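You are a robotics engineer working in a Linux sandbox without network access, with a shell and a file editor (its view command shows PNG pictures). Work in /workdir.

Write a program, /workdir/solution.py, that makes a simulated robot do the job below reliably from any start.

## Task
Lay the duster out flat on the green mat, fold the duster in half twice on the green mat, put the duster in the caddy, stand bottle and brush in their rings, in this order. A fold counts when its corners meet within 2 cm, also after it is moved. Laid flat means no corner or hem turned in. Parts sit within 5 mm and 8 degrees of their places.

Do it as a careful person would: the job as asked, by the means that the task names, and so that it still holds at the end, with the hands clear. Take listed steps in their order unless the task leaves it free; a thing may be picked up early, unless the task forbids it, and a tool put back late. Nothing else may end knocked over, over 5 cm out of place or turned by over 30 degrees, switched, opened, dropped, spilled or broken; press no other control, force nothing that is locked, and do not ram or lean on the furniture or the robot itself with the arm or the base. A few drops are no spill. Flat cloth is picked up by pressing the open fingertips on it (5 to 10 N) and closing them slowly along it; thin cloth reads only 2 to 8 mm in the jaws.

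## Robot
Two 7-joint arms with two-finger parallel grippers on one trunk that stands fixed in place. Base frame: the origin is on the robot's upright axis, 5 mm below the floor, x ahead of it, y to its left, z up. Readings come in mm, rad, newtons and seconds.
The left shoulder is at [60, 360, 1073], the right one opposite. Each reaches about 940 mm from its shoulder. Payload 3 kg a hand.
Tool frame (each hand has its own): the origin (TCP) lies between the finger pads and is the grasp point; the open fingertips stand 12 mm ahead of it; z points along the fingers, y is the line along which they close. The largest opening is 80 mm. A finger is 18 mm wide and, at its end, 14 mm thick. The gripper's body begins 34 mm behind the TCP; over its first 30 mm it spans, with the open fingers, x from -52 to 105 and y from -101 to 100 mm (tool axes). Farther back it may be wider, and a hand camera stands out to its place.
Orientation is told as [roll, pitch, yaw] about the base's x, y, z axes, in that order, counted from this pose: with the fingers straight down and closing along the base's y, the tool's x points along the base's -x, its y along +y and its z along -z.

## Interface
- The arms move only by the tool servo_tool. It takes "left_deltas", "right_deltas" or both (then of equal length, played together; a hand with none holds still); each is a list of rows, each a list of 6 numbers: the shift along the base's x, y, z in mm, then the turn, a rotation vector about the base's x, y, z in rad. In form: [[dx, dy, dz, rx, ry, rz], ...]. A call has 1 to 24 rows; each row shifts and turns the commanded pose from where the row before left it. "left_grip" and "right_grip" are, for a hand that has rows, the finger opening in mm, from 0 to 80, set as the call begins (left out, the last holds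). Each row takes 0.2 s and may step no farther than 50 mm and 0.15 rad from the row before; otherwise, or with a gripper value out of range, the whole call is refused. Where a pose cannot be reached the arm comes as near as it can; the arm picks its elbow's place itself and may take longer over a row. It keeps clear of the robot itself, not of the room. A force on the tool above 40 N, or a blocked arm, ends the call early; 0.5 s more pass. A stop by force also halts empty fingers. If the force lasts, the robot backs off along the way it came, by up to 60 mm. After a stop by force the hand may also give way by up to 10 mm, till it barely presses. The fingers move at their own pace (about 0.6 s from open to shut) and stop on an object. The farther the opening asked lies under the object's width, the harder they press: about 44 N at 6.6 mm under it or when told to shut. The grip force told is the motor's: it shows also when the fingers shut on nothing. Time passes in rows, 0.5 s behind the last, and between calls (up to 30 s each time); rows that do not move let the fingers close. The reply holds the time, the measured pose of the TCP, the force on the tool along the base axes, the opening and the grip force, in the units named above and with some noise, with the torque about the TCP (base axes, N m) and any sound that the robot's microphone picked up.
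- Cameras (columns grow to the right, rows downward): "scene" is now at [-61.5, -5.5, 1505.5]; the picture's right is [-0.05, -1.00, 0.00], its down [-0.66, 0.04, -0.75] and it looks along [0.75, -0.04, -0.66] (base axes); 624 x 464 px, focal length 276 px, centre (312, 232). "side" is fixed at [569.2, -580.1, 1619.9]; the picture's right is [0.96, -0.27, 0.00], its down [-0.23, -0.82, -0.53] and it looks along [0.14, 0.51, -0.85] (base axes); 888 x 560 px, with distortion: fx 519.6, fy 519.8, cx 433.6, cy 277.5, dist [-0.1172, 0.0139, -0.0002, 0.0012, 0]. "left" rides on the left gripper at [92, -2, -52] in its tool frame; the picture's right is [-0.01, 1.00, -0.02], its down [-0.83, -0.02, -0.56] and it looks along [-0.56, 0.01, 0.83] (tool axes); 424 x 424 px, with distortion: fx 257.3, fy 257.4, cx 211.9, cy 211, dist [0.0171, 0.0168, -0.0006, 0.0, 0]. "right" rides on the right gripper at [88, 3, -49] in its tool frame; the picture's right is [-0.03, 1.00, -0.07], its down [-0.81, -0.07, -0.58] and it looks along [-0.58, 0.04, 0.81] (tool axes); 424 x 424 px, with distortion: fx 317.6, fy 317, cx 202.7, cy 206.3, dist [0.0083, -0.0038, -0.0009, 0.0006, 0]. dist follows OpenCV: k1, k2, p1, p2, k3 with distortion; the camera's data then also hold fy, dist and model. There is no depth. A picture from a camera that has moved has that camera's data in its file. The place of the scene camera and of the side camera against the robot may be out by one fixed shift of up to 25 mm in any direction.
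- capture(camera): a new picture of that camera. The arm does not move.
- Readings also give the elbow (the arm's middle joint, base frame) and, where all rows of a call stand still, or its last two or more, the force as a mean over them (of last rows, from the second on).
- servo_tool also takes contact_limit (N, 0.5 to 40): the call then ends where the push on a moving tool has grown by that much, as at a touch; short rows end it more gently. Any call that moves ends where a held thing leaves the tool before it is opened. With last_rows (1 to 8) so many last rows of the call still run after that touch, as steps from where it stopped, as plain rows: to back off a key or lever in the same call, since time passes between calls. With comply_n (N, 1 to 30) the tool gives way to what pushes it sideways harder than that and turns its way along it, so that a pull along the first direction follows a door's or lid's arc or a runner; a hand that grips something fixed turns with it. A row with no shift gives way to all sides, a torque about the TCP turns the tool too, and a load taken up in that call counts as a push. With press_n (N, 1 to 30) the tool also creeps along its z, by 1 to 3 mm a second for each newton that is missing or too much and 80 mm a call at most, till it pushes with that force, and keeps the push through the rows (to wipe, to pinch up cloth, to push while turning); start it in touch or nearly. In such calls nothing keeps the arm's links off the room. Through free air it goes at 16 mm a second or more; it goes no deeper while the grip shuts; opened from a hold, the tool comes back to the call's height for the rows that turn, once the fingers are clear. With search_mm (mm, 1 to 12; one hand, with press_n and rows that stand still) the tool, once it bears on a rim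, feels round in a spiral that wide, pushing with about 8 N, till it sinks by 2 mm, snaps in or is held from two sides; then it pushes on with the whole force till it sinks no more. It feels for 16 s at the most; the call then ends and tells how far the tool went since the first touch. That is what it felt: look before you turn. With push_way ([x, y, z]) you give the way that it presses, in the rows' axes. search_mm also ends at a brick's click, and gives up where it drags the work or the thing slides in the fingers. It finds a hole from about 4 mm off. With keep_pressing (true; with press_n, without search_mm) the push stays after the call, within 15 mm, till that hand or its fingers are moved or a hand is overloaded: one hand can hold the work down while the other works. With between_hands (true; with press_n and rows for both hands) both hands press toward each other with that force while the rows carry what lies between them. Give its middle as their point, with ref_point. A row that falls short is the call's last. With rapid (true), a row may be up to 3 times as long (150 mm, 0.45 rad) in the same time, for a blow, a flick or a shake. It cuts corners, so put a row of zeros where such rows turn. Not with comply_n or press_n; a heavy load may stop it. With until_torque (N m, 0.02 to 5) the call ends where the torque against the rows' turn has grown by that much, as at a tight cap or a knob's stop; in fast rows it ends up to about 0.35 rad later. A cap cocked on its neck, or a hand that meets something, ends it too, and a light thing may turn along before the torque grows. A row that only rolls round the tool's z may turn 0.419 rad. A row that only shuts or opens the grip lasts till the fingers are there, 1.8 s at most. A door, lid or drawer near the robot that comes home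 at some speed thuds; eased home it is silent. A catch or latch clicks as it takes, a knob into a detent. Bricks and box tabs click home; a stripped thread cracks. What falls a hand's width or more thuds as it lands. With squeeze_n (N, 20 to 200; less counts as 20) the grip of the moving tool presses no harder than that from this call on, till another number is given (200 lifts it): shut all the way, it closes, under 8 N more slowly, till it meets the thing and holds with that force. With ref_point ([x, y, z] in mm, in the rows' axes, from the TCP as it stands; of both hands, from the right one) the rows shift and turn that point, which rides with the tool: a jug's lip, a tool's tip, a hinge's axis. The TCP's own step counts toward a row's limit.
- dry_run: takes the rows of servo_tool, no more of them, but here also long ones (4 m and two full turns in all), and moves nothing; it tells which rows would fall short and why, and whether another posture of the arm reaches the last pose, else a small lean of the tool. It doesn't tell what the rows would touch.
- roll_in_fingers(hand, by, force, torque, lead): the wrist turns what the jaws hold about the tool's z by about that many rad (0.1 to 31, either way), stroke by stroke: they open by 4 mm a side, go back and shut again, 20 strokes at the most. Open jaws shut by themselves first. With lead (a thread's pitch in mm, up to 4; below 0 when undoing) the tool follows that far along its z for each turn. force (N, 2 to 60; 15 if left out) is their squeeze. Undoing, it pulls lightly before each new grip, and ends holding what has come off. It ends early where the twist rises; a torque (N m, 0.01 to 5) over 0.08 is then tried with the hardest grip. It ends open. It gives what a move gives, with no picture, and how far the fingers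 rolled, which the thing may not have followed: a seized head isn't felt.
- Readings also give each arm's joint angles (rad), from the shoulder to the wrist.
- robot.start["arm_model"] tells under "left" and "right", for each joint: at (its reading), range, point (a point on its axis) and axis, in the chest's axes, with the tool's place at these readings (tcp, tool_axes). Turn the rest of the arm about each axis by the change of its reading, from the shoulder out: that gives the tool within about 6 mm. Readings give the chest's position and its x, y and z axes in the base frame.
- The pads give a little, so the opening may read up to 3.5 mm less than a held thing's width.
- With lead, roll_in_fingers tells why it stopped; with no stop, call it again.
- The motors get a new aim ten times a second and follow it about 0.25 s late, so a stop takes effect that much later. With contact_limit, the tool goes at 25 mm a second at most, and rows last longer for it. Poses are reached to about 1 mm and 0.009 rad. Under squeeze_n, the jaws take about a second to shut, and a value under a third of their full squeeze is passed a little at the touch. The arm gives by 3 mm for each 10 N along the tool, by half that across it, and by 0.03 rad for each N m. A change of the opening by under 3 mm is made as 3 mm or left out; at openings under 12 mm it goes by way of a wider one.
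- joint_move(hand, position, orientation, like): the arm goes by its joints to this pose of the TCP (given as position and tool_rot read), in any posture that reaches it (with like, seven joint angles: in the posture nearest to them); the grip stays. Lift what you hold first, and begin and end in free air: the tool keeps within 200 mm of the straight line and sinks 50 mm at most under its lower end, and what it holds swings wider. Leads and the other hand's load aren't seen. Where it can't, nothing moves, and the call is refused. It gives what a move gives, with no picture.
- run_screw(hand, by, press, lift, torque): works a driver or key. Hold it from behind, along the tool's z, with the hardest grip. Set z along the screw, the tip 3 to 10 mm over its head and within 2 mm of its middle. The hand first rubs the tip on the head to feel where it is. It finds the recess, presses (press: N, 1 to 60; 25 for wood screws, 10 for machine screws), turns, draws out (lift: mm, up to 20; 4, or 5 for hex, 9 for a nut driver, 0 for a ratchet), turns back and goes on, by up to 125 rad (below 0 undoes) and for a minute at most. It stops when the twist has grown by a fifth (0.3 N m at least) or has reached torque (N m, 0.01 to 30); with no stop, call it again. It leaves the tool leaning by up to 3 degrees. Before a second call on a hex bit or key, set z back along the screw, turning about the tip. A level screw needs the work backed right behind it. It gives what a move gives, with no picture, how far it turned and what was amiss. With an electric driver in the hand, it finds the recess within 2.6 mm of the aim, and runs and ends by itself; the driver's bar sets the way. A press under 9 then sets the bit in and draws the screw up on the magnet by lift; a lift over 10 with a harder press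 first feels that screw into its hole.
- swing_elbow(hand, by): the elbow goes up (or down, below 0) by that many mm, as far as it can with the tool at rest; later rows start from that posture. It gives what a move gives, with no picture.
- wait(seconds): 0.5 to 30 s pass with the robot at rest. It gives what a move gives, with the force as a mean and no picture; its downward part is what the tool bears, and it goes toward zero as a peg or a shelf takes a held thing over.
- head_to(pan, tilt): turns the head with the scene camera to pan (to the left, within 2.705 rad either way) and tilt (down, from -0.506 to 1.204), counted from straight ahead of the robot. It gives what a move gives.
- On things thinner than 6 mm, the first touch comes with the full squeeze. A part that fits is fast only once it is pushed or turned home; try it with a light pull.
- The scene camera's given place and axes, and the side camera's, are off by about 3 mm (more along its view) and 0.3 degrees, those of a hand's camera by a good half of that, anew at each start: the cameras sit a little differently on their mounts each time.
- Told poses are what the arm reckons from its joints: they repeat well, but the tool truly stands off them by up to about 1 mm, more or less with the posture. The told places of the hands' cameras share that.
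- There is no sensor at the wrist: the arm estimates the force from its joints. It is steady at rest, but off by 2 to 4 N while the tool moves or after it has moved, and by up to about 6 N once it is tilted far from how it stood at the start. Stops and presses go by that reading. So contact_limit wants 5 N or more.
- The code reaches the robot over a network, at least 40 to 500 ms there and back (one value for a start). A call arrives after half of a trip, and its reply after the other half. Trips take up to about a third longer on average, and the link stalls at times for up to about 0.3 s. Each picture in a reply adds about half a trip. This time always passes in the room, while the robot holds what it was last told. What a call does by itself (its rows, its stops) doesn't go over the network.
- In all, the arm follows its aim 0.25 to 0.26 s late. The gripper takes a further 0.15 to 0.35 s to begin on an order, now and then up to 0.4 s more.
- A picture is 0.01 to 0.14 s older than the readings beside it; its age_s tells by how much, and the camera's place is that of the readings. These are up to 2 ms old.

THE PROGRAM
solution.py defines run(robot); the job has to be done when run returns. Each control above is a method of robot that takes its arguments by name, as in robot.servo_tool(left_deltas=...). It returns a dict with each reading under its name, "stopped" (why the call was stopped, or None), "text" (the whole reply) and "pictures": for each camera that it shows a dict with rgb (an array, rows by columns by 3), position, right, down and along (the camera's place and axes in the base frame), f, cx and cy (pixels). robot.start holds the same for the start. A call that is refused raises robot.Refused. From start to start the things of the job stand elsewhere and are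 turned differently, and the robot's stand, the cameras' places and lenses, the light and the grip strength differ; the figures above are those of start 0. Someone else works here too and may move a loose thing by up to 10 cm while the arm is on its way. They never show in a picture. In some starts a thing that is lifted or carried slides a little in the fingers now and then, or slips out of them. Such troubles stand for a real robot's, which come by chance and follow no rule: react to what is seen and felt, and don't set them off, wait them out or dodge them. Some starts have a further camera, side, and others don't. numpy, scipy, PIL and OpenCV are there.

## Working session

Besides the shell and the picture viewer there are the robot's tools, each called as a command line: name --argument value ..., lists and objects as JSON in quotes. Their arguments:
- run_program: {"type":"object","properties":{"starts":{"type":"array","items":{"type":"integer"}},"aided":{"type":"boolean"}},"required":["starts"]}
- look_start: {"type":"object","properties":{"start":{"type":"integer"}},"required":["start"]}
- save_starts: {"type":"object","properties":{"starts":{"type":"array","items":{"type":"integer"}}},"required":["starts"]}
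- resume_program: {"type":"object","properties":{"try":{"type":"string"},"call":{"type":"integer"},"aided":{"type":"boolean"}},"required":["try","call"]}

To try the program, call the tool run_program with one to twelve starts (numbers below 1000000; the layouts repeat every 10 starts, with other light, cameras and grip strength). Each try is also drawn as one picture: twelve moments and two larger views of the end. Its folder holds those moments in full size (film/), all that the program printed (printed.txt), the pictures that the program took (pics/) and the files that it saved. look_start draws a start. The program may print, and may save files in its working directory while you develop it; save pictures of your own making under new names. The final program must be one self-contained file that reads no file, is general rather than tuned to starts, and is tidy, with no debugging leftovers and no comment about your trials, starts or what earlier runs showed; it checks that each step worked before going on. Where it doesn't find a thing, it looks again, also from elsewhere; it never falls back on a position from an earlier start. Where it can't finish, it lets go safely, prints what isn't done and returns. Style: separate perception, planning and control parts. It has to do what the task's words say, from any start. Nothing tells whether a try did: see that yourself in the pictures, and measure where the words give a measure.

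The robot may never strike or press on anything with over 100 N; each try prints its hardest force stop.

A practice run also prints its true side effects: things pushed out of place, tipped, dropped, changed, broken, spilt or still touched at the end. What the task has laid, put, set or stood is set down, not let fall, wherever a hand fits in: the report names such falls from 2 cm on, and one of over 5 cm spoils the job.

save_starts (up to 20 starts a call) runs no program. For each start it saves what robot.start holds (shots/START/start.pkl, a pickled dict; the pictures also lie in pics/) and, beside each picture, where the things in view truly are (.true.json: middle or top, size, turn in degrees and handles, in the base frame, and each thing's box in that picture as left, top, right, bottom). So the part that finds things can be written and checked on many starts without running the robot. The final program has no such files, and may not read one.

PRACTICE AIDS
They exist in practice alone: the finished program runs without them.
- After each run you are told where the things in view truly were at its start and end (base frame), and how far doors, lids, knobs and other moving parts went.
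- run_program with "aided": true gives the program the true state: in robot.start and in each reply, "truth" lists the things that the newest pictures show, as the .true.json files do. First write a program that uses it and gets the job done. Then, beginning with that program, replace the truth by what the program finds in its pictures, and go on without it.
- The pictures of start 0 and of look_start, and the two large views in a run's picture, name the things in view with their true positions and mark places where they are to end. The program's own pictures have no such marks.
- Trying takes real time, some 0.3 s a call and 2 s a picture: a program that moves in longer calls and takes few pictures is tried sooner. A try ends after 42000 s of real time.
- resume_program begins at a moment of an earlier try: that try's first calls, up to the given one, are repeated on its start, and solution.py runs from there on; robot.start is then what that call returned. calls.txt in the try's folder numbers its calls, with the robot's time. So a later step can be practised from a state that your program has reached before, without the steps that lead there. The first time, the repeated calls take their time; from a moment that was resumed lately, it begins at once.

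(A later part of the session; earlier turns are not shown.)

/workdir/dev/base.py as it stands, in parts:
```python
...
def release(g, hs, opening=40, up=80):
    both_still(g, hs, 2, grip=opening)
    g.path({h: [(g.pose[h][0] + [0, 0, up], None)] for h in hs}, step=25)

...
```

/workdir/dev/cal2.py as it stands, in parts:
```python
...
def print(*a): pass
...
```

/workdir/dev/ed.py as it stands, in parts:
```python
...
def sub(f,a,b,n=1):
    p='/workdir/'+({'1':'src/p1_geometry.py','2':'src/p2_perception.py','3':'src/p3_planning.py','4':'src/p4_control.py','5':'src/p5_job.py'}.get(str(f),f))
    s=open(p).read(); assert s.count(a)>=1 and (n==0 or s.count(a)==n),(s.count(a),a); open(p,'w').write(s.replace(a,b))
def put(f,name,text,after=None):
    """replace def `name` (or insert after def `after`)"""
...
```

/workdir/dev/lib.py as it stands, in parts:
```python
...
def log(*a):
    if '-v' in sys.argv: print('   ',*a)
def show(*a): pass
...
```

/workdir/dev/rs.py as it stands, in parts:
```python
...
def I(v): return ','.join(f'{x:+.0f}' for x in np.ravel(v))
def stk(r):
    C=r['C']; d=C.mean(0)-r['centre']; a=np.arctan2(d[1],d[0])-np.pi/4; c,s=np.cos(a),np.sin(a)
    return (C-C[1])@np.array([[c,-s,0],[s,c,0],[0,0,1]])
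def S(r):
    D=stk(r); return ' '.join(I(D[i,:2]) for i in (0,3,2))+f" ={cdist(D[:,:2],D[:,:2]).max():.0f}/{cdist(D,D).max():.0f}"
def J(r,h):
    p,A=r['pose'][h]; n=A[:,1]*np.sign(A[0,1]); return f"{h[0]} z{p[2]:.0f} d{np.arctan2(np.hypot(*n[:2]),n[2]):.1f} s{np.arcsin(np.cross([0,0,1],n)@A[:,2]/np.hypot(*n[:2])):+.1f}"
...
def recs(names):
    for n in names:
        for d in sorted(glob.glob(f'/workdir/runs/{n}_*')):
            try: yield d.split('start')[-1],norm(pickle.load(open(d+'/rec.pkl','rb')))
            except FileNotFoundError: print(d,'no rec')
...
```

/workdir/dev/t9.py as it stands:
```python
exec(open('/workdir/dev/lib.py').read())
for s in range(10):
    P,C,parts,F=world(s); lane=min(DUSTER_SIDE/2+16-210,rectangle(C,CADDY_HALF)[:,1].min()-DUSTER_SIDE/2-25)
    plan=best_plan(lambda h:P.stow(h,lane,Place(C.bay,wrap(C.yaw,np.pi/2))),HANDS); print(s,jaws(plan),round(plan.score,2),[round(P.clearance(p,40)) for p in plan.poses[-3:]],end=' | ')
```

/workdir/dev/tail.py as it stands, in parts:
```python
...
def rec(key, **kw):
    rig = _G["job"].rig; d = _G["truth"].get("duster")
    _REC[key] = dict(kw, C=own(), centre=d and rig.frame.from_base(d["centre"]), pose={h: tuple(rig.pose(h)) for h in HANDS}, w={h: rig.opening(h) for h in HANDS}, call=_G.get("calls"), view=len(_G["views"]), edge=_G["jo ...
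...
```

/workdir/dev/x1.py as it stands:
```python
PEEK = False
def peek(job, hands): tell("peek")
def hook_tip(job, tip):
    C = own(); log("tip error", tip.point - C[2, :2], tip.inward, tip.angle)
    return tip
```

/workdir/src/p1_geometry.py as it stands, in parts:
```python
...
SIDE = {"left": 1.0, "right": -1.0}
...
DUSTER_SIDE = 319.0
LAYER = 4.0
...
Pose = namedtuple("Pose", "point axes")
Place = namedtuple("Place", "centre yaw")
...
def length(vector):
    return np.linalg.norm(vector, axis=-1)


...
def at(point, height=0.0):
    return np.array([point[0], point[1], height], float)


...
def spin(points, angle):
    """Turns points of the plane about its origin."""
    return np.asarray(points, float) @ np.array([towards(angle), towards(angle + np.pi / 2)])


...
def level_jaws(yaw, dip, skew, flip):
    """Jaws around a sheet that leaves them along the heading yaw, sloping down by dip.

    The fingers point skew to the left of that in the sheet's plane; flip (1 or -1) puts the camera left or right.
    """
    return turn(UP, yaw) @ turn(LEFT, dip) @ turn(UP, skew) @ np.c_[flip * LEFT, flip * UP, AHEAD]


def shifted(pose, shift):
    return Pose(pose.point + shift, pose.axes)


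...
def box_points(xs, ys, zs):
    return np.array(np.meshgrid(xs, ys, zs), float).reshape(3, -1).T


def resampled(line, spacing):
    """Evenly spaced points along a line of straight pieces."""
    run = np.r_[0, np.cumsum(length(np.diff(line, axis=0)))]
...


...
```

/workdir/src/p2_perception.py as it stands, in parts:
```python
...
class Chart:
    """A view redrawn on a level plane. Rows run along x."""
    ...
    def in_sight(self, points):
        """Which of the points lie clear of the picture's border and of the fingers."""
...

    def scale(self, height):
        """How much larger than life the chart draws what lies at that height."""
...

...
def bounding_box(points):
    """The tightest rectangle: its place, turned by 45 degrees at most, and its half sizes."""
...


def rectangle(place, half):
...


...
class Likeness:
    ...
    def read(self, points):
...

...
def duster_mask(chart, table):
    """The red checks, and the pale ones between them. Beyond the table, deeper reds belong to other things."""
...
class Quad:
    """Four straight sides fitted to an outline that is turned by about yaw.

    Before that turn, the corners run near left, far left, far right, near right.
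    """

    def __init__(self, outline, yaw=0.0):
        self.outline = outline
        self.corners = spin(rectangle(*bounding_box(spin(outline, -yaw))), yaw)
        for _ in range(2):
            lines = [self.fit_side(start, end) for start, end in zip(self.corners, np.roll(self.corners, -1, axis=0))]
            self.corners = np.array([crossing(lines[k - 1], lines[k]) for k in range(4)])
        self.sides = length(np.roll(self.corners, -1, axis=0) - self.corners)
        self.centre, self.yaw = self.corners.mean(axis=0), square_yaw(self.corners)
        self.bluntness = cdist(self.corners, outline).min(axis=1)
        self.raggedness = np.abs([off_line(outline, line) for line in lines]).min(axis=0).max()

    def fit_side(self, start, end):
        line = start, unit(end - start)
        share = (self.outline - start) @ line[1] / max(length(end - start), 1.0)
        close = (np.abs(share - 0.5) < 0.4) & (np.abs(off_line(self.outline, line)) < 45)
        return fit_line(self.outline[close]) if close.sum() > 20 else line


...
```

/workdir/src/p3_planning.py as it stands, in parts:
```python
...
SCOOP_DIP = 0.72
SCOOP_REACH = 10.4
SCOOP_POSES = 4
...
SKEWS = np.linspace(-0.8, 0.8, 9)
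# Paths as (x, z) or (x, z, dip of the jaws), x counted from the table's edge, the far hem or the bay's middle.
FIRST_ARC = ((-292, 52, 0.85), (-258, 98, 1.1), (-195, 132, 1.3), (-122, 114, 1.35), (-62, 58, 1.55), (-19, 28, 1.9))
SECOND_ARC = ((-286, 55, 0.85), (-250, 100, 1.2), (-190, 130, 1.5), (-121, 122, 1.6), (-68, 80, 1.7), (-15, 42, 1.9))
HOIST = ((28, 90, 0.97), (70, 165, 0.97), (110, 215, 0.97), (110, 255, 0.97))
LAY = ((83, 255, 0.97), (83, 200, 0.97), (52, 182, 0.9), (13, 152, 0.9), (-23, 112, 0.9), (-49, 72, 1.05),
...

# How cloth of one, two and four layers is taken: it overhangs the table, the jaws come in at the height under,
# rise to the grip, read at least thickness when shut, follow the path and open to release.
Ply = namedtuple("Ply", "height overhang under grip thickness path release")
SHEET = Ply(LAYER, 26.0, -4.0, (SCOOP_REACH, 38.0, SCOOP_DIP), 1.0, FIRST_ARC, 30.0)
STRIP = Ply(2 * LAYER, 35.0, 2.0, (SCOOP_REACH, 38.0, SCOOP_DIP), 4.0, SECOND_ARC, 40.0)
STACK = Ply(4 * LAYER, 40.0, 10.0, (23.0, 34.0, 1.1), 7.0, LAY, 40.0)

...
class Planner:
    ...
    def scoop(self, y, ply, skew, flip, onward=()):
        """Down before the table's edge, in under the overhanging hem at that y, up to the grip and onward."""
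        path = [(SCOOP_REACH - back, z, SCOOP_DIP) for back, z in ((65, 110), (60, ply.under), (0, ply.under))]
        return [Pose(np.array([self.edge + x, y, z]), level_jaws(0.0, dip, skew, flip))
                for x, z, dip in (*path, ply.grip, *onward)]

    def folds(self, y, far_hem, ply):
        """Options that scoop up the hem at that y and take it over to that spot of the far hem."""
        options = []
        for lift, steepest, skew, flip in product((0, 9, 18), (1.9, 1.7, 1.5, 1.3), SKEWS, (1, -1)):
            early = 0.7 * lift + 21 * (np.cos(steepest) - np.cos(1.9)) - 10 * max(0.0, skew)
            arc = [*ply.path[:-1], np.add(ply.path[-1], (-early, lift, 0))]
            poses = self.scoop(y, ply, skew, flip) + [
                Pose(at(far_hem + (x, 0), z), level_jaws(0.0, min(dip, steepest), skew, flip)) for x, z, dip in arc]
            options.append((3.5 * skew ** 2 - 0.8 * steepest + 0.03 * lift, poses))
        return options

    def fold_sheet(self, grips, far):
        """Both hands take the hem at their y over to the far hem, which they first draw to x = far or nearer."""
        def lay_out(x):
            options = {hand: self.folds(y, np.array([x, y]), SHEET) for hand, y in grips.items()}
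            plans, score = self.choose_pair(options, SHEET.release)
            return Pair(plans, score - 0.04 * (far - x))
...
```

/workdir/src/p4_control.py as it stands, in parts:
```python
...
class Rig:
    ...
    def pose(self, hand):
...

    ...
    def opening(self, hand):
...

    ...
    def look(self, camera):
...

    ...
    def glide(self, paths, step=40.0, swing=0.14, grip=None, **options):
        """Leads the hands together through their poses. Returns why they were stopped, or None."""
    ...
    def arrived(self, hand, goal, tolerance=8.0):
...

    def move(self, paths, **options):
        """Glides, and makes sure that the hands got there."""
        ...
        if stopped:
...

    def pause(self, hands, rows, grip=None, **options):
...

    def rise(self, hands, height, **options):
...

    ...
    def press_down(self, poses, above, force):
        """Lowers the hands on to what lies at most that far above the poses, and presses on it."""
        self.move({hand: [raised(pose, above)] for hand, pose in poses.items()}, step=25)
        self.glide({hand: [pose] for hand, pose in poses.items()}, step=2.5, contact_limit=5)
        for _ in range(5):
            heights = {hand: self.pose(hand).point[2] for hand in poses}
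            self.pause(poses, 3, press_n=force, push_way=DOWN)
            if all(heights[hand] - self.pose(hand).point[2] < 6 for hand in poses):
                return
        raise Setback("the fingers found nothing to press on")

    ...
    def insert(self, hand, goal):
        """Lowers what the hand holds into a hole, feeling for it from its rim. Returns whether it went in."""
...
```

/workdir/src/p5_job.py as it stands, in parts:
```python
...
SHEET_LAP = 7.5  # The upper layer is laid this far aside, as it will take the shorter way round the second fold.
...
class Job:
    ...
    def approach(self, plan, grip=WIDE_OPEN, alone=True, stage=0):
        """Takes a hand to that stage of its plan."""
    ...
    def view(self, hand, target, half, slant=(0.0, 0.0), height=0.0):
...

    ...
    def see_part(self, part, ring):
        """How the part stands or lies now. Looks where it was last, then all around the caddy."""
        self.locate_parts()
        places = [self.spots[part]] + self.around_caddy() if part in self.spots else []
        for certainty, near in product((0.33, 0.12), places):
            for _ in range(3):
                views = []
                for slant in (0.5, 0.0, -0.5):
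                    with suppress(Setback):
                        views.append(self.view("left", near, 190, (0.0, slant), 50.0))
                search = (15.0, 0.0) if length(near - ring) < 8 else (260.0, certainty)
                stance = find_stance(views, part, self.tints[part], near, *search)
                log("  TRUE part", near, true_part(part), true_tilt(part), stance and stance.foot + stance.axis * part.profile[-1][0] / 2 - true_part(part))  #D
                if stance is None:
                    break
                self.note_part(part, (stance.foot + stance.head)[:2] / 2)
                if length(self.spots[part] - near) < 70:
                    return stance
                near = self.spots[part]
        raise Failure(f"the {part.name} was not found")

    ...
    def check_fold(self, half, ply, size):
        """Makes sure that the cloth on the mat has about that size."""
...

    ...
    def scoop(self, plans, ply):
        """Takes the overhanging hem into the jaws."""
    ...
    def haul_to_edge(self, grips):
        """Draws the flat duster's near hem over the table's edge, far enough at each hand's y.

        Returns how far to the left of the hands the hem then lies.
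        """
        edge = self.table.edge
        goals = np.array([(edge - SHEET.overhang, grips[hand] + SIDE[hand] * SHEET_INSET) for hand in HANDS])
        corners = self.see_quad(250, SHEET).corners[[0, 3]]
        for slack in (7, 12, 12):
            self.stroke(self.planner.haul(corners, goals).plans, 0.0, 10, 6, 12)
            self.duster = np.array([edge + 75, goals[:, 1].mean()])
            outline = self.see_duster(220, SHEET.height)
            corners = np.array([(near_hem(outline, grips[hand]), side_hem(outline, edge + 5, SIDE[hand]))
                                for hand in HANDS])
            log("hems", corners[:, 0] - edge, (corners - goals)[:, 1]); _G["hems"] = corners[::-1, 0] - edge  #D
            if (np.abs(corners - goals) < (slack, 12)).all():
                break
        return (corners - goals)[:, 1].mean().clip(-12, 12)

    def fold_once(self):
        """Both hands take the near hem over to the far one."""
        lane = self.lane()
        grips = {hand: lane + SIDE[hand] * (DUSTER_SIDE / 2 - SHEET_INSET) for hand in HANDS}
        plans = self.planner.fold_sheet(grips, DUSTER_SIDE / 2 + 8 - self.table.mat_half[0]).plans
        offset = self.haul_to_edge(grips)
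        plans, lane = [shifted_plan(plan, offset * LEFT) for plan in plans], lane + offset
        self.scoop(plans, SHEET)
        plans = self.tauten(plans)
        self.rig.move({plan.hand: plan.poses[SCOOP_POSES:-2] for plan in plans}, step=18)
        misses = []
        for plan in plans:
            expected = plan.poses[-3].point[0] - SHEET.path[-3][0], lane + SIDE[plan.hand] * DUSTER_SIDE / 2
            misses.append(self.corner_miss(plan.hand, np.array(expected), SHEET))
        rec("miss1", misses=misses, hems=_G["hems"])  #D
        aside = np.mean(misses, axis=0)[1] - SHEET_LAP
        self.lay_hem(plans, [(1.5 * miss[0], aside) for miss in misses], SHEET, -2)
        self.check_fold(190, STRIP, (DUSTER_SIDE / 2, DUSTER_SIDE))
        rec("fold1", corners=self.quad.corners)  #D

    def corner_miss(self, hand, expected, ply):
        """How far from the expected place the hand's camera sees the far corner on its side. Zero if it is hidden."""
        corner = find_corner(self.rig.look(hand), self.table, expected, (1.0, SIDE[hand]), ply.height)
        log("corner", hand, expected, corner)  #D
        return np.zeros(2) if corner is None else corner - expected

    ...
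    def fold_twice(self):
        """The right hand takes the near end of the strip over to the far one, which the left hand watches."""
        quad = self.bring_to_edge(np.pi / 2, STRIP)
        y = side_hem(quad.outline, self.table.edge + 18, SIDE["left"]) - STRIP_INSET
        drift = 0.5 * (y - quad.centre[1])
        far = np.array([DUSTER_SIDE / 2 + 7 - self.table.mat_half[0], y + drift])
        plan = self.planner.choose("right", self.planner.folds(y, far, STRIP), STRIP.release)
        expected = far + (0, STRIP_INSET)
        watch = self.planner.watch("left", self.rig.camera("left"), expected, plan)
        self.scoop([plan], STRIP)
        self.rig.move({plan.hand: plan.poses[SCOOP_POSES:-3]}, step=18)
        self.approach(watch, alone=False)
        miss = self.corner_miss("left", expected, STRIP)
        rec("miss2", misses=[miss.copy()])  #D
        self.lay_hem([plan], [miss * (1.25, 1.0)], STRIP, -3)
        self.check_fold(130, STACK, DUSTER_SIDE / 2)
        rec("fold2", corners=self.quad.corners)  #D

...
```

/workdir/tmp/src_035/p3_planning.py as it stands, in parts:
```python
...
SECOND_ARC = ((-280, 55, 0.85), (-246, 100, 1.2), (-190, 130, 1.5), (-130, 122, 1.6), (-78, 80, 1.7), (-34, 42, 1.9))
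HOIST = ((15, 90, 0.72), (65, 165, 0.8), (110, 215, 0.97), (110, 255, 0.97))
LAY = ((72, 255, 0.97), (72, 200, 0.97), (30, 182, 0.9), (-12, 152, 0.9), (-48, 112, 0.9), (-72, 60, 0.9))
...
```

```bash
cd /workdir; cat > tmp/e.py <<'E'
exec(open('/workdir/dev/ed.py').read())
put(2,'find_corner','''
def find_corner(view, table, near, reach, side, height):
    """The far corner on that side of cloth that high, if it shows within reach of that point, or else the point."""
    chart, outward = Chart(view, near, 80.0, 0.0, cell=0.5), np.array([1.0, side])
    points = chart.grid[duster_mask(chart, table) & chart.seen & (length(chart.grid - near) < reach + 3)]
    if not len(points):
        return near
    tip = points[(points @ outward).argmax()]
    foot = (points[length(points - tip) < 2.25 * height] * outward).max(axis=0) * outward
    top = view.eye[:2] + (foot - view.eye[:2]) / chart.scale(1.5 * height)
    corner = np.minimum(foot * outward, top * outward) * outward
    show([chart], [corner + box_points(np.arange(-3, 4), np.arange(-3, 4), [0])[:, :2] / 2], "c")  #D
    return corner if length(tip - near) < reach and chart.in_sight(tip[None])[0] else near
''')
sub(3,"(-122, 114, 1.35), (-62, 58, 1.55), (-19, 28, 1.9))","(-122, 114, 1.35), (-44, 58, 1.55), (-24, 28, 1.9))")
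sub(3,"(-121, 122, 1.6), (-68, 80, 1.7), (-15, 42, 1.9))","(-121, 122, 1.6), (-44, 75, 1.7), (-22, 42, 1.9))")
sub(3,"HOIST = ((28, 90, 0.97), (70, 165, 0.97),","HOIST = ((15, 90, 0.72), (65, 165, 0.8),")
sub(3,"""it overhangs the table, the jaws come in at the height under,
# rise to the grip, read at least thickness when shut, follow the path and open to release.""","""it overhangs the table, the jaws come in at the height under,
# read at least thickness when shut, follow the path and open to release.""")
sub(3,"under grip thickness","under thickness")
sub(3," (SCOOP_REACH, 38.0, SCOOP_DIP),","",2)
sub(3," (23.0, 34.0, 1.1),","")
sub(3,"""        path = [(SCOOP_REACH - back, z, SCOOP_DIP) for back, z in ((65, 110), (60, ply.under), (0, ply.under))]
""","""        way_in = (65, 110), (60, ply.under), (0, ply.under), (0, 38)
        path = [(SCOOP_REACH - back, z, SCOOP_DIP) for back, z in way_in]
""")
sub(3,"(*path, ply.grip, *onward)","(*path, *onward)")
put(3,'folds','''
    def folds(self, y, far_hem, ply):
        """Options that scoop up the hem at that y and take it over to that spot of the far hem.

        Jaws that end higher or less steep let go earlier, as the hem then falls farther.
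        """
        options = []
        for lift, steepest, skew, flip in product((0, 9, 18), (1.9, 1.7, 1.5, 1.3), SKEWS, (1, -1)):
            if lift or steepest > 1.4:
                early = 0.35 * lift + 21 * (1.9 - steepest)
                arc = [*ply.path[:-2], *np.add(ply.path[-2:], (-early, lift, 0))]
                poses = [Pose(at(far_hem + (x, 0), z), level_jaws(0.0, min(dip, steepest), skew, flip))
                         for x, z, dip in arc]
                options.append((3.5 * skew ** 2 - 0.8 * steepest + 0.03 * lift, self.scoop(y, ply, skew, flip) + poses))
        return options
''')
sub(4,"""        self.glide({hand: [pose] for hand, pose in poses.items()}, step=2.5, contact_limit=5)
""","""        for _ in range(3):
            self.glide({hand: [pose] for hand, pose in poses.items()}, step=2.5, contact_limit=5)
            if all(self.arrived(hand, pose, above / 2) for hand, pose in poses.items()):
                break
            log("early touch", above, [self.pose(hand).point - pose.point for hand, pose in poses.items()])  #D
""")
sub(4,"""< 6 for hand in poses):
""","""< 6 for hand in poses):
                log("pressed", above, [round(self.pose(hand).point[2] - pose.point[2], 1) for hand, pose in poses.items()])  #D
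""")
put(5,'lay_hem','''
    def lay_hem(self, plans, ply, expected, lap=0.0):
        """Lays the held hem on the far one, aiming at its corners as the hands' cameras see them, and lets it go."""
        rig, hands, seen = self.rig, [plan.hand for plan in plans], expected
        for stage, reach in ((-2, 45.0), (-1, 24.0)):
            seen = {hand: find_corner(rig.look(hand), self.table, near, reach, SIDE[hand], ply.height)
                    for hand, near in seen.items()}
            misses = np.array([seen[hand] - expected[hand] for hand in seen])
            log("corners", misses.tolist()); rec(f"{'miss' if stage == -2 else 'late'}{ply.height / LAYER:.0f}", misses=misses, seen=seen, hems=_G["hems"])  #D
            aside = misses[:, 1].mean() - lap
            rig.move({plan.hand: [shifted(plan.poses[stage], at((ahead, aside)))]
                      for plan, ahead in zip(plans, misses[:, 0])}, step=12)
        log("release", [(rig.opening(p.hand), rig.pose(p.hand).point - p.poses[-1].point) for p in plans])  #D
        peek(self, hands); rec(f"release{ply.height / LAYER:.0f}", hands=hands)  #D
        rig.pause(hands, 2, grip=ply.release)
        rig.rise(hands, 70, step=12)
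''')
put(5,'corner_miss','')
sub(5,"for slack in (7, 12, 12):","for _ in range(3):")
sub(5,"if (np.abs(corners - goals) < (slack, 12)).all():","if np.abs(corners - goals).max() < 12:")
s=open('/workdir/src/p5_job.py').read()
a=s.index("        misses = []\n"); b=s.index("        self.check_fold(190")
s=s[:a]+'''        expected = {plan.hand: np.array([plan.poses[-3].point[0] - SHEET.path[-3][0],
                                         lane + SIDE[plan.hand] * DUSTER_SIDE / 2]) for plan in plans}
        self.lay_hem(plans, SHEET, expected, SHEET_LAP)
'''+s[b:]
a=s.index("        self.rig.move({plan.hand: plan.poses[SCOOP_POSES:-3]}"); b=s.index("        self.check_fold(130")
s=s[:a]+'''        self.rig.move({plan.hand: plan.poses[SCOOP_POSES:-2]}, step=18)
        self.approach(watch, alone=False)
        self.lay_hem([plan], STRIP, {"left": expected})
'''+s[b:]
open('/workdir/src/p5_job.py','w').write(s)
sub(2,"""    Before that turn, the corners run near left, far left, far right, near right.
""","""    Before that turn, the corners run near left, far left, far right, near right, and a strip lies along y.
""")
sub(2,"""        self.corners = spin(rectangle(*bounding_box(spin(outline, -yaw))), yaw)
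""","""        box, half = bounding_box(spin(outline, -yaw))
        self.corners = np.roll(spin(rectangle(box, half), yaw), -1 if half[0] > 1.6 * half[1] else 0, axis=0)
""")
E
python tmp/e.py; python - <<'E'
exec(open('/workdir/dev/lib.py').read())
for a in (0.0,0.44,0.9,1.5):
    o=resampled(rectangle(Place(np.zeros(2),a),np.array([80,160]))[[0,1,2,3,0]],1.0); q=Quad(o,np.pi/2); print(a,q.yaw,q.sides)
E
python dev/build.py dev/x1.py; grep -n "Quad(" src/*.py | cut -c1-150
```

```text
0.0 2.9140925352010536e-08 [160. 320. 160. 320.]
0.44 0.44000000697929187 [160. 320. 160. 320.]
0.9 0.8999999950856703 [160. 320. 160. 320.]
1.5 1.5000000042992425 [160. 320. 160. 320.]
1922 lines
src/p5_job.py:210:        self.quad = Quad(self.see_duster(half, ply.height), yaw)
src/p5_job.py:433:            if outline is not None: quad = Quad(outline, wrap(yaw, np.pi / 2)); log("in bay", spin(quad.centre - bay, -yaw), np.abs(
```

```bash
cd /workdir; echo 'def hook_task(job, left): return left == 2' > dev/x10.py; python dev/build.py dev/x1.py dev/x10.py; python dev/t9.py 2>&1 | tail -12
```

```text
1923 lines
0 l sk+0.0 camL dip1.4 0.93 [42, 18, 5] | 1 l sk+0.0 camL dip1.5 0.93 [42, 18, 5] | 2 l sk+0.0 camL dip1.4 0.93 [42, 18, 5] | 3 r sk+0.2 camL dip1.7 0.25 [38, 17, 3] | 4 l sk+0.0 camL dip1.5 0.93 [42, 18, 5] | 5 l sk+0.0 camL dip1.4 0.93 [42, 18, 5] | 6 l sk+0.0 camL dip1.4 0.93 [42, 18, 5] | 7 l sk+0.0 camL dip1.4 0.93 [42, 18, 5] | 8 l sk+0.0 camL dip1.4 0.93 [42, 18, 5] | 9 l sk+0.0 camL dip1.4 0.93 [42, 18, 5] | 
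```

run_program --starts '[150,151,152,153,154,155,156,157,158,159]' --aided true

```text
start 150: the program ran to its end; ended at 600 s after 240 calls; force stops 0; side effects: none; picture: runs/052_start150/film.png
truly, at the start (base frame, mm): duster middle [757.0, -393.0, 763.0], its own corners [[747.0, -414.0, 747.0], [868.0, -434.0, 748.0], [732.0, -291.0, 749.0], [609.0, -460.0, 749.0]], 36% lying open; green mat top [772.0, -140.0, 745.0], turned -85.0 degrees; caddy top [666.0, 158.0, 749.0], turned -84.0 degrees; caddy middle [706.0, 162.0, 765.0], turned -84.0 degrees; shelf cleaner bottle middle [794.0, 369.0, 816.0], turned -98.0 degrees; round shelf brush middle [667.0, 312.0, 793.0], turned -75.0 degrees
truly, at the end (base frame, mm): duster middle [661.0, 157.0, 764.0], its own corners [[584.0, 79.0, 760.0], [590.0, 72.0, 752.0], [599.0, 81.0, 768.0], [590.0, 87.0, 766.0]], 24% lying open; green mat top [772.0, -140.0, 745.0], turned -85.0 degrees; caddy top [666.0, 158.0, 749.0], turned -84.0 degrees; caddy middle [706.0, 162.0, 765.0], turned -84.0 degrees; shelf cleaner bottle middle [794.0, 369.0, 816.0], turned -98.0 degrees; round shelf brush middle [667.0, 312.0, 793.0], turned -75.0 degrees
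truly, parts that move: ceiling light switch turns from -7 (shut) to 7 (open) degrees: 7 at the start, 7 to 7 on the way, 7 at the end; shelf light switch turns from -7 (shut) to 7 (open) degrees: 7 at the start, 7 to 7 on the way, 7 at the end

start 151: the program ran to its end; ended at 430 s after 198 calls; force stops 0; side effects: none; picture: runs/052_start151/film.png
truly, at the start (base frame, mm): duster middle [824.0, -272.0, 763.0], its own corners [[815.0, -294.0, 745.0], [937.0, -311.0, 745.0], [765.0, -173.0, 747.0], [689.0, -323.0, 748.0]], 32% lying open; green mat top [754.0, 8.0, 742.0], turned -80.0 degrees; caddy top [721.0, 304.0, 746.0], turned -60.0 degrees; caddy middle [756.0, 324.0, 762.0], turned -60.0 degrees; shelf cleaner bottle middle [732.0, 487.0, 813.0], turned -61.0 degrees; round shelf brush middle [619.0, 444.0, 790.0], turned -88.0 degrees
truly, at the end (base frame, mm): duster middle [725.0, 310.0, 760.0], its own corners [[705.0, 199.0, 757.0], [709.0, 209.0, 749.0], [682.0, 227.0, 769.0], [684.0, 215.0, 762.0]], 25% lying open; green mat top [754.0, 8.0, 742.0], turned -80.0 degrees; caddy top [721.0, 304.0, 746.0], turned -60.0 degrees; caddy middle [756.0, 324.0, 762.0], turned -60.0 degrees; shelf cleaner bottle middle [732.0, 487.0, 813.0], turned -61.0 degrees; round shelf brush middle [619.0, 444.0, 790.0], turned -88.0 degrees; shelf light switch middle [741.0, -610.0, 1145.0], turned to 7.0 degrees (shut -7.0, open 7.0); ceiling light switch middle [768.0, -605.0, 1145.0], turned to 7.0 degrees (shut -7.0, open 7.0)
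truly, parts that move: shelf light switch turns from -7 (shut) to 7 (open) degrees: 7 at the start, 7 to 7 on the way, 7 at the end; ceiling light switch turns from -7 (shut) to 7 (open) degrees: 7 at the start, 7 to 7 on the way, 7 at the end

start 152: the program ran to its end; ended at 349 s after 173 calls; force stops 0; side effects: none; picture: runs/052_start152/film.png
truly, at the start (base frame, mm): duster middle [795.0, -375.0, 764.0], its own corners [[777.0, -391.0, 747.0], [872.0, -480.0, 748.0], [825.0, -267.0, 749.0], [646.0, -338.0, 750.0]], 34% lying open; green mat top [766.0, -156.0, 745.0], turned -94.0 degrees; caddy top [714.0, 167.0, 749.0], turned -95.0 degrees; caddy middle [754.0, 163.0, 765.0], turned -95.0 degrees; shelf cleaner bottle middle [860.0, 314.0, 816.0], turned -81.0 degrees; round shelf brush middle [728.0, 339.0, 793.0], turned -88.0 degrees
truly, at the end (base frame, mm): duster middle [711.0, 161.0, 763.0], its own corners [[619.0, 97.0, 764.0], [631.0, 88.0, 752.0], [634.0, 99.0, 772.0], [631.0, 96.0, 767.0]], 26% lying open; green mat top [766.0, -156.0, 745.0], turned -94.0 degrees; caddy top [714.0, 167.0, 749.0], turned -95.0 degrees; caddy middle [754.0, 163.0, 765.0], turned -95.0 degrees; shelf cleaner bottle middle [860.0, 314.0, 816.0], turned -81.0 degrees; round shelf brush middle [728.0, 339.0, 793.0], turned -88.0 degrees

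start 153: the program ran to its end; ended at 459 s after 181 calls; force stops 0; side effects: none; picture: runs/052_start153/film.png
truly, at the start (base frame, mm): duster middle [597.0, -685.0, 766.0], its own corners [[579.0, -695.0, 751.0], [664.0, -781.0, 749.0], [639.0, -544.0, 752.0], [443.0, -654.0, 751.0]], 34% lying open; green mat top [666.0, -400.0, 747.0], turned -98.0 degrees; caddy top [678.0, -126.0, 751.0], turned -76.0 degrees; caddy middle [716.0, -116.0, 767.0], turned -76.0 degrees; shelf cleaner bottle middle [786.0, 93.0, 818.0], turned -71.0 degrees; round shelf brush middle [681.0, 102.0, 795.0], turned -79.0 degrees
truly, at the end (base frame, mm): duster middle [678.0, -131.0, 764.0], its own corners [[583.0, -75.0, 759.0], [587.0, -87.0, 753.0], [590.0, -81.0, 772.0], [590.0, -78.0, 767.0]], 25% lying open; green mat top [666.0, -400.0, 747.0], turned -98.0 degrees; caddy top [678.0, -126.0, 751.0], turned -76.0 degrees; caddy middle [716.0, -116.0, 767.0], turned -76.0 degrees; shelf cleaner bottle middle [786.0, 93.0, 818.0], turned -71.0 degrees; round shelf brush middle [681.0, 102.0, 795.0], turned -79.0 degrees
truly, parts that move: ceiling light switch turns from -7 (shut) to 7 (open) degrees: 7 at the start, 7 to 7 on the way, 7 at the end; shelf light switch turns from -7 (shut) to 7 (open) degrees: 7 at the start, 7 to 7 on the way, 7 at the end

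start 154: the program ran to its end; ended at 398 s after 184 calls; force stops 0; side effects: none; picture: runs/052_start154/film.png
truly, at the start (base frame, mm): duster middle [687.0, -403.0, 756.0], its own corners [[671.0, -418.0, 742.0], [751.0, -511.0, 742.0], [724.0, -240.0, 744.0], [542.0, -360.0, 743.0]], 42% lying open; green mat top [748.0, -194.0, 739.0], turned -96.0 degrees; caddy top [718.0, 86.0, 743.0], turned -72.0 degrees; caddy middle [756.0, 99.0, 759.0], turned -72.0 degrees; shelf cleaner bottle middle [854.0, 301.0, 810.0], turned -112.0 degrees; round shelf brush middle [746.0, 310.0, 787.0], turned -135.0 degrees
truly, at the end (base frame, mm): duster middle [719.0, 88.0, 756.0], its own corners [[675.0, -9.0, 755.0], [678.0, -10.0, 746.0], [674.0, -7.0, 764.0], [657.0, -4.0, 761.0]], 26% lying open; green mat top [748.0, -194.0, 739.0], turned -96.0 degrees; caddy top [718.0, 86.0, 743.0], turned -72.0 degrees; caddy middle [756.0, 99.0, 759.0], turned -72.0 degrees; shelf cleaner bottle middle [854.0, 301.0, 810.0], turned -112.0 degrees; round shelf brush middle [746.0, 310.0, 787.0], turned -135.0 degrees; shelf light switch middle [558.0, -782.0, 1142.0], turned to 7.0 degrees (shut -7.0, open 7.0); ceiling light switch middle [584.0, -785.0, 1142.0], turned to 7.0 degrees (shut -7.0, open 7.0)
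truly, parts that move: shelf light switch turns from -7 (shut) to 7 (open) degrees: 7 at the start, 7 to 7 on the way, 7 at the end; ceiling light switch turns from -7 (shut) to 7 (open) degrees: 7 at the start, 7 to 7 on the way, 7 at the end

start 155: the program ran to its end; ended at 620 s after 284 calls; force stops 0; side effects: none; picture: runs/052_start155/film.png
truly, at the start (base frame, mm): duster middle [831.0, -394.0, 756.0], its own corners [[811.0, -406.0, 739.0], [896.0, -488.0, 739.0], [843.0, -273.0, 741.0], [685.0, -361.0, 741.0]], 33% lying open; green mat top [770.0, -208.0, 736.0], turned -89.0 degrees; caddy top [757.0, 81.0, 740.0], turned -79.0 degrees; caddy middle [796.0, 88.0, 756.0], turned -79.0 degrees; shelf cleaner bottle middle [813.0, 277.0, 807.0], turned -110.0 degrees; round shelf brush middle [689.0, 264.0, 784.0], turned -75.0 degrees
truly, at the end (base frame, mm): duster middle [758.0, 92.0, 754.0], its own corners [[702.0, 6.0, 749.0], [707.0, -2.0, 743.0], [710.0, 11.0, 760.0], [699.0, 14.0, 757.0]], 24% lying open; green mat top [770.0, -208.0, 736.0], turned -89.0 degrees; caddy top [757.0, 81.0, 740.0], turned -79.0 degrees; caddy middle [796.0, 88.0, 756.0], turned -79.0 degrees; shelf cleaner bottle middle [813.0, 277.0, 807.0], turned -110.0 degrees; round shelf brush middle [689.0, 264.0, 784.0], turned -75.0 degrees
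truly, parts that move: ceiling light switch turns from -7 (shut) to 7 (open) degrees: 7 at the start, 7 to 7 on the way, 7 at the end; shelf light switch turns from -7 (shut) to 7 (open) degrees: 7 at the start, 7 to 7 on the way, 7 at the end

start 156: the program ran to its end; ended at 583 s after 270 calls; force stops 0; side effects: none; picture: runs/052_start156/film.png
truly, at the start (base frame, mm): duster middle [766.0, -407.0, 751.0], its own corners [[746.0, -419.0, 734.0], [843.0, -494.0, 734.0], [769.0, -278.0, 735.0], [605.0, -402.0, 736.0]], 34% lying open; green mat top [775.0, -153.0, 731.0], turned -90.0 degrees; caddy top [710.0, 172.0, 735.0], turned -90.0 degrees; caddy middle [750.0, 172.0, 751.0], turned -90.0 degrees; shelf cleaner bottle middle [845.0, 347.0, 802.0], turned -115.0 degrees; round shelf brush middle [703.0, 339.0, 779.0], turned -67.0 degrees
truly, at the end (base frame, mm): duster middle [708.0, 172.0, 748.0], its own corners [[637.0, 92.0, 744.0], [639.0, 92.0, 738.0], [639.0, 99.0, 756.0], [627.0, 101.0, 751.0]], 25% lying open; green mat top [775.0, -153.0, 731.0], turned -90.0 degrees; caddy top [710.0, 172.0, 735.0], turned -90.0 degrees; caddy middle [750.0, 172.0, 751.0], turned -90.0 degrees; shelf cleaner bottle middle [845.0, 347.0, 802.0], turned -115.0 degrees; round shelf brush middle [703.0, 339.0, 779.0], turned -67.0 degrees; shelf light switch middle [650.0, -758.0, 1134.0], turned to 7.0 degrees (shut -7.0, open 7.0)
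truly, parts that move: shelf light switch turns from -7 (shut) to 7 (open) degrees: 7 at the start, 7 to 7 on the way, 7 at the end; ceiling light switch turns from -7 (shut) to 7 (open) degrees: 7 at the start, 7 to 7 on the way, 7 at the end

start 157: the program ran to its end; ended at 374 s after 170 calls; force stops 0; side effects: none; picture: runs/052_start157/film.png
truly, at the start (base frame, mm): duster middle [817.0, -388.0, 759.0], its own corners [[807.0, -412.0, 742.0], [927.0, -447.0, 742.0], [790.0, -278.0, 744.0], [664.0, -430.0, 744.0]], 35% lying open; green mat top [762.0, -110.0, 740.0], turned -84.0 degrees; caddy top [655.0, 175.0, 743.0], turned -81.0 degrees; caddy middle [694.0, 181.0, 759.0], turned -81.0 degrees; shelf cleaner bottle middle [783.0, 353.0, 810.0], turned -99.0 degrees; round shelf brush middle [634.0, 378.0, 787.0], turned -112.0 degrees
truly, at the end (base frame, mm): duster middle [652.0, 176.0, 756.0], its own corners [[588.0, 89.0, 753.0], [596.0, 87.0, 746.0], [595.0, 88.0, 764.0], [585.0, 91.0, 761.0]], 26% lying open; green mat top [762.0, -110.0, 740.0], turned -84.0 degrees; caddy top [655.0, 175.0, 743.0], turned -81.0 degrees; caddy middle [694.0, 181.0, 759.0], turned -81.0 degrees; shelf cleaner bottle middle [783.0, 353.0, 810.0], turned -99.0 degrees; round shelf brush middle [634.0, 378.0, 787.0], turned -112.0 degrees; shelf light switch middle [700.0, -725.0, 1142.0], turned to 7.0 degrees (shut -7.0, open 7.0)
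truly, parts that move: shelf light switch turns from -7 (shut) to 7 (open) degrees: 7 at the start, 7 to 7 on the way, 7 at the end; ceiling light switch turns from -7 (shut) to 7 (open) degrees: 7 at the start, 7 to 7 on the way, 7 at the end

start 158: the program ran to its end; ended at 358 s after 172 calls; force stops 0; side effects: none; picture: runs/052_start158/film.png
truly, at the start (base frame, mm): duster middle [813.0, -329.0, 762.0], its own corners [[803.0, -354.0, 745.0], [920.0, -368.0, 745.0], [783.0, -220.0, 746.0], [662.0, -387.0, 747.0]], 35% lying open; green mat top [752.0, -72.0, 742.0], turned -85.0 degrees; caddy top [723.0, 235.0, 746.0], turned -83.0 degrees; caddy middle [763.0, 240.0, 762.0], turned -83.0 degrees; shelf cleaner bottle middle [771.0, 434.0, 813.0], turned -61.0 degrees; round shelf brush middle [642.0, 387.0, 790.0], turned -78.0 degrees
truly, at the end (base frame, mm): duster middle [719.0, 233.0, 761.0], its own corners [[644.0, 152.0, 763.0], [653.0, 147.0, 749.0], [658.0, 157.0, 771.0], [651.0, 158.0, 767.0]], 26% lying open; green mat top [752.0, -72.0, 742.0], turned -85.0 degrees; caddy top [723.0, 235.0, 746.0], turned -83.0 degrees; caddy middle [763.0, 240.0, 762.0], turned -83.0 degrees; shelf cleaner bottle middle [771.0, 434.0, 813.0], turned -61.0 degrees; round shelf brush middle [642.0, 387.0, 790.0], turned -78.0 degrees

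start 159: the program ran to its end; ended at 307 s after 148 calls; force stops 0; side effects: none; picture: runs/052_start159/film.png
truly, at the start (base frame, mm): duster middle [689.0, -484.0, 767.0], its own corners [[679.0, -502.0, 752.0], [801.0, -534.0, 752.0], [644.0, -389.0, 752.0], [542.0, -527.0, 754.0]], 34% lying open; green mat top [719.0, -251.0, 749.0], turned -100.0 degrees; caddy top [740.0, 66.0, 753.0], turned -107.0 degrees; caddy middle [778.0, 54.0, 769.0], turned -107.0 degrees; shelf cleaner bottle middle [866.0, 224.0, 820.0], turned -104.0 degrees; round shelf brush middle [769.0, 231.0, 797.0], turned -86.0 degrees
truly, at the end (base frame, mm): duster middle [744.0, 72.0, 765.0], its own corners [[650.0, 23.0, 762.0], [651.0, 20.0, 756.0], [658.0, 25.0, 774.0], [645.0, 31.0, 770.0]], 25% lying open; green mat top [719.0, -251.0, 749.0], turned -100.0 degrees; caddy top [740.0, 66.0, 753.0], turned -107.0 degrees; caddy middle [778.0, 54.0, 769.0], turned -107.0 degrees; shelf cleaner bottle middle [866.0, 224.0, 820.0], turned -104.0 degrees; round shelf brush middle [769.0, 231.0, 797.0], turned -86.0 degrees; shelf light switch middle [492.0, -825.0, 1152.0], turned to 7.0 degrees (shut -7.0, open 7.0)
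truly, parts that move: shelf light switch turns from -7 (shut) to 7 (open) degrees: 7 at the start, 7 to 7 on the way, 7 at the end; ceiling light switch turns from -7 (shut) to 7 (open) degrees: 7 at the start, 7 to 7 on the way, 7 at the end
```

```bash
cd /workdir; cat > dev/dec.py <<'E'
import sys; sys.path.insert(0,'/workdir/dev')
from rs import *
R=list(recs([a for a in sys.argv[1:] if a[0]!='-'])); P=(lambda *a:None) if '-q' in sys.argv else print
def loc(q,h,n):
    p,A=q['pose'][h]; d=(q['C'][n]-p); nn=A[:,1]*np.sign(A[0,1]); w=np.cross([0,1,0],nn); return np.array([-d@w, abs(d[1])])
def stat(T): print('mean',I(np.mean(T,0))); print('sd',np.std(T,0))
T=[]
for s,r in R:
    if 'fold1' not in r: continue
    for k,(h,n,f) in enumerate((('right',0,1),('left',3,2))):
        M,L,E,F=(r[x] for x in ('miss1','late1','release1','fold1')); p=E['pose'][h][0]
        row=[*loc(E,h,n),M['seen'][h][0]-M['C'][f,0],L['seen'][h][0]-L['C'][f,0],*np.diff([q['C'][f,0] for q in (M,L,E,F)]),F['C'][n,0]-p[0],*(F['C'][n]-F['C'][f])]; T.append(row)
        P(s,J(E,h),'held',I(row[:2]),'err',I(row[2:4]),'same'*bool((M['seen'][h]==L['seen'][h]).all()),'drag',I(row[4:7]),'t-x',I(row[7]),'gap',I(row[8:]))
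stat(T); T=[]
for s,r in R:
    if 'fold2' not in r: continue
    h='right'; S0,M,L,E,F=(r[x] for x in ('scoop2','miss2','late2','release2','fold2')); p=E['pose'][h][0]; far=lambda q:q['C'][[0,1],:2].mean(0)
    row=[*(loc(S0,h,3)+loc(S0,h,2))/2,*(M['seen']['left']-far(M)),*(L['seen']['left']-far(L)),*np.diff([far(q)[0] for q in (M,L,E,F)]),*(F['C'][[2,3]].mean(0)-p)[:2],*stk(F)[[0,3,2],:2].ravel()]; T.append(row)
    P(s,J(E,h)[2:],'held',I(row[:2]),'err',I(row[2:4]),I(row[4:6]),'drag',I(row[6:9]),'t-x',I(row[9:11]),'|',S(F))
stat(T); T=[]
for s,r in R:
    if 'bay' not in r: continue
    d=lambda a,b:(stk(r[a])-stk(r[b]))[[0,3,2],:2].ravel(); T.append([*d('bay','fold2'),*stk(r['bay'])[[0,3,2],:2].ravel()])
    P(s,'edge',I(d('edge4','fold2')),'stow',I(d('bay','edge4')),'| bay',S(r['bay']),'off',I(r['bay']['off']),f"{r['bay']['yaw']:+.2f}")
stat(T)
E
python dev/dec.py 052; grep -h "early touch" runs/052_*/log.txt | cut -c1-100; grep -h "pressed" runs/052_*/log.txt | sed 's/.*pressed//' | tr -d '[],' | awk '{for(i=2;i<=NF;i++){n[$1]++; s[$1]+=$i; if($i>m[$1])m[$1]=$i}} END{for(k in n) print k,n[k],s[k]/n[k],m[k]}'
```

```text
150 r z28 d1.9 s-0.2 held +6,+25 err +4,+4  drag +0,+5,+1 t-x +20 gap -4,-6,+13
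150 l z28 d1.5 s+0.0 held +9,+28 err +4,+2  drag +0,+2,+0 t-x +30 gap -3,-8,+11
151 r z28 d1.9 s-0.2 held +20,+28 err +4,+3  drag +0,+1,-1 t-x +33 gap +12,-9,+10
151 l z28 d1.9 s+0.0 held +18,+20 err -0,-1  drag -1,+0,-1 t-x +34 gap +10,-13,+7
152 r z28 d1.9 s-0.2 held +15,+29 err +5,+4  drag +0,+3,+1 t-x +23 gap -0,-9,+21
152 l z29 d1.5 s+0.0 held +20,+22 err +6,+4  drag +0,+2,-1 t-x +33 gap +5,-12,+12
153 r z28 d1.9 s+0.2 held +17,+26 err +6,+5  drag +0,+2,+1 t-x +26 gap +4,-17,+7
153 l z37 d1.3 s-0.2 held +16,+23 err +5,+4  drag +0,+0,+0 t-x +39 gap +3,-15,+9
154 r z28 d1.9 s-0.2 held +7,+26 err +8,+8  drag +0,+4,+1 t-x +17 gap -4,-2,+24
154 l z28 d1.5 s+0.0 held +11,+26 err -0,-1  drag +0,+1,+0 t-x +29 gap -6,-5,+8
155 r z29 d1.9 s+0.4 held +6,+25 err +3,+3 same drag -0,+3,+1 t-x +20 gap -6,-11,+7
155 l z37 d1.3 s+0.0 held +7,+26 err +2,+0  drag +0,-1,+0 t-x +35 gap -4,-6,+5
156 r z28 d1.9 s-0.2 held +16,+25 err +4,+4  drag +0,+3,+1 t-x +26 gap +2,-4,+8
156 l z29 d1.5 s-0.0 held +7,+29 err +4,+0  drag +0,+2,+0 t-x +29 gap -4,-4,+9
157 r z27 d1.9 s-0.2 held +14,+25 err +5,+5  drag +0,+3,+1 t-x +23 gap -1,-9,+15
157 l z27 d1.7 s+0.0 held +10,+28 err +1,-0  drag +0,+2,-1 t-x +27 gap -2,-7,+9
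158 r z28 d1.9 s-0.2 held +9,+27 err +9,+8  drag +0,+4,+0 t-x +19 gap +0,-9,+21
158 l z28 d1.7 s+0.0 held +11,+26 err +8,+4  drag +0,+1,-1 t-x +25 gap +1,-5,+8
159 r z28 d1.9 s-0.2 held +13,+22 err +5,+6  drag +0,+0,+1 t-x +24 gap +6,-4,+8
159 l z37 d1.3 s+0.0 held +4,+33 err +3,+2  drag +0,+0,-0 t-x +33 gap -3,-5,+5
mean +12,+26,+4,+3,-0,+2,+0,+27,+0,-8,+11
sd [4.8 2.8 2.5 2.6 0.2 1.5 0.8 5.8 5.  3.8 5.3]
150 z42 d1.9 s-0.2 held +10,+47 err -1,+3 -1,+2 drag +0,+1,+1 t-x +22,+53 | +6,-3 +3,-7 -2,-4 =8/19
151 z43 d1.7 s-0.2 held +6,+43 err +7,-7 +7,-6 drag +0,+3,+0 t-x +34,+43 | +9,+13 +20,-9 +19,-19 =34/35
152 z41 d1.9 s-0.2 held +17,+53 err -1,-1 -1,-1 drag +0,+1,+1 t-x +25,+56 | +11,+1 +5,+0 +6,-4 =11/21
153 z40 d1.9 s-0.2 held +14,+46 err +9,-4 +9,-4 drag +0,+1,+0 t-x +24,+57 | +16,+3 +17,-3 +19,-5 =20/26
154 z42 d1.9 s-0.2 held +20,+53 err +2,-0 +2,+0 drag +0,+2,+1 t-x +38,+56 | +3,-2 +24,-11 +12,-2 =27/29
155 z42 d1.9 s-0.2 held +11,+47 err +5,+1 +5,+1 drag +0,+2,+0 t-x +26,+51 | +10,-5 +16,-13 +10,-5 =21/24
156 z42 d1.9 s-0.2 held +11,+50 err +8,-2 +8,-2 drag +0,+0,+0 t-x +26,+54 | +4,+2 +15,-5 +12,-6 =16/22
157 z43 d1.9 s-0.2 held +21,+44 err +1,+2 +1,+2 drag +0,+2,-0 t-x +35,+53 | +9,-2 +20,-4 +13,-2 =20/23
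158 z42 d1.7 s-0.2 held +13,+53 err +0,+1 +0,+2 drag +0,+2,+1 t-x +29,+57 | +8,+1 +5,-0 +3,-1 =8/23
159 z43 d1.9 s-0.2 held +20,+48 err +3,+1 +3,+1 drag +0,+2,-0 t-x +30,+54 | +3,+5 +16,-3 +6,+5 =17/20
mean +14,+48,+3,-1,+3,-0,+0,+2,+0,+29,+53,+8,+1,+14,-6,+10,-4
sd [4.9 3.5 3.5 2.8 3.5 2.5 0.1 0.7 0.6 5.  4.  3.8 5.  7.  4.2 6.4 5.6]
150 edge +3,+2,+2,+5,-0,+7 stow -3,-7,-5,-12,-7,-12 | bay +6,-7 -1,-15 -9,-9 =15/21 off -5,-0 -0.06
151 edge +1,+0,-2,+2,-3,+3 stow -2,-6,+1,-10,-1,-13 | bay +8,+7 +19,-17 +15,-29 =36/38 off +6,+3 -0.01
152 edge +3,+3,+1,+5,-2,+7 stow -1,-12,-5,-13,-7,-14 | bay +13,-8 +1,-8 -2,-11 =15/23 off -2,-6 -0.04
153 edge +1,-2,-0,+2,-1,+4 stow -4,-0,-9,-4,-13,-4 | bay +13,+1 +8,-5 +5,-5 =13/20 off -1,-5 +0.04
154 edge +1,+3,-0,+4,-1,+6 stow -2,-2,-6,-5,-8,-8 | bay +3,-2 +18,-12 +3,-4 =22/26 off +2,+2 -0.01
155 edge +0,+0,-2,+2,-5,+2 stow -7,-4,-10,-6,-11,-8 | bay +3,-9 +4,-17 -6,-12 =18/23 off +3,+11 -0.04
156 edge +2,+0,+1,+1,-2,+5 stow -4,-3,-4,-5,-10,-5 | bay +2,-0 +12,-9 -0,-7 =15/20 off -2,+0 +0.00
157 edge +0,+0,-2,+0,-3,+3 stow -2,-2,-8,-2,-9,-2 | bay +8,-3 +10,-6 +1,-1 =12/19 off -3,+1 +0.00
158 edge +2,+2,+0,+3,-3,+7 stow -2,-8,-4,-14,-6,-15 | bay +9,-6 +1,-11 -6,-10 =15/25 off -4,-1 -0.04
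159 edge +1,+1,-0,+3,-4,+4 stow -2,-8,-7,-8,-8,-15 | bay +2,-3 +9,-9 -5,-7 =14/20 off +2,+7 -0.03
mean -1,-4,-6,-5,-10,-5,+7,-3,+8,-11,-0,-9
sd [2.3 2.8 3.1 3.1 3.4 4.2 4.  4.5 6.6 4.1 6.7 7.1]
[  19/ 26.1] early touch 62 [array([ 0. , -0.5, 35.8])]
[  20/ 27.5] early touch 62 [array([ 0.1, -0.4, 35.8])]
[  21/ 28.9] early touch 62 [array([ 0.1, -0.4, 35.7])]
[  19/ 24.5] early touch 62 [array([ 0.4, -0. , 31.2])]
[  19/ 25.6] early touch 62 [array([ 0.4,  0.1, 31.2])]
[  20/ 26.6] early touch 62 [array([ 0.3,  0.2, 31.2])]
[ 701/527.7] early touch 30 [array([ 1. , -0.3, 16.1])]
[  17/ 20.7] early touch 62 [array([-0. ,  0. , 32.8])]
[  17/ 21.7] early touch 62 [array([-0.1,  0. , 32.8])]
[  18/ 22.8] early touch 62 [array([ 0. ,  0.1, 32.9])]
10 40 -1.26 0.1
14 76 -0.253947 4.5
30 30 8.54667 14.6
62 10 28.95 35.7
```

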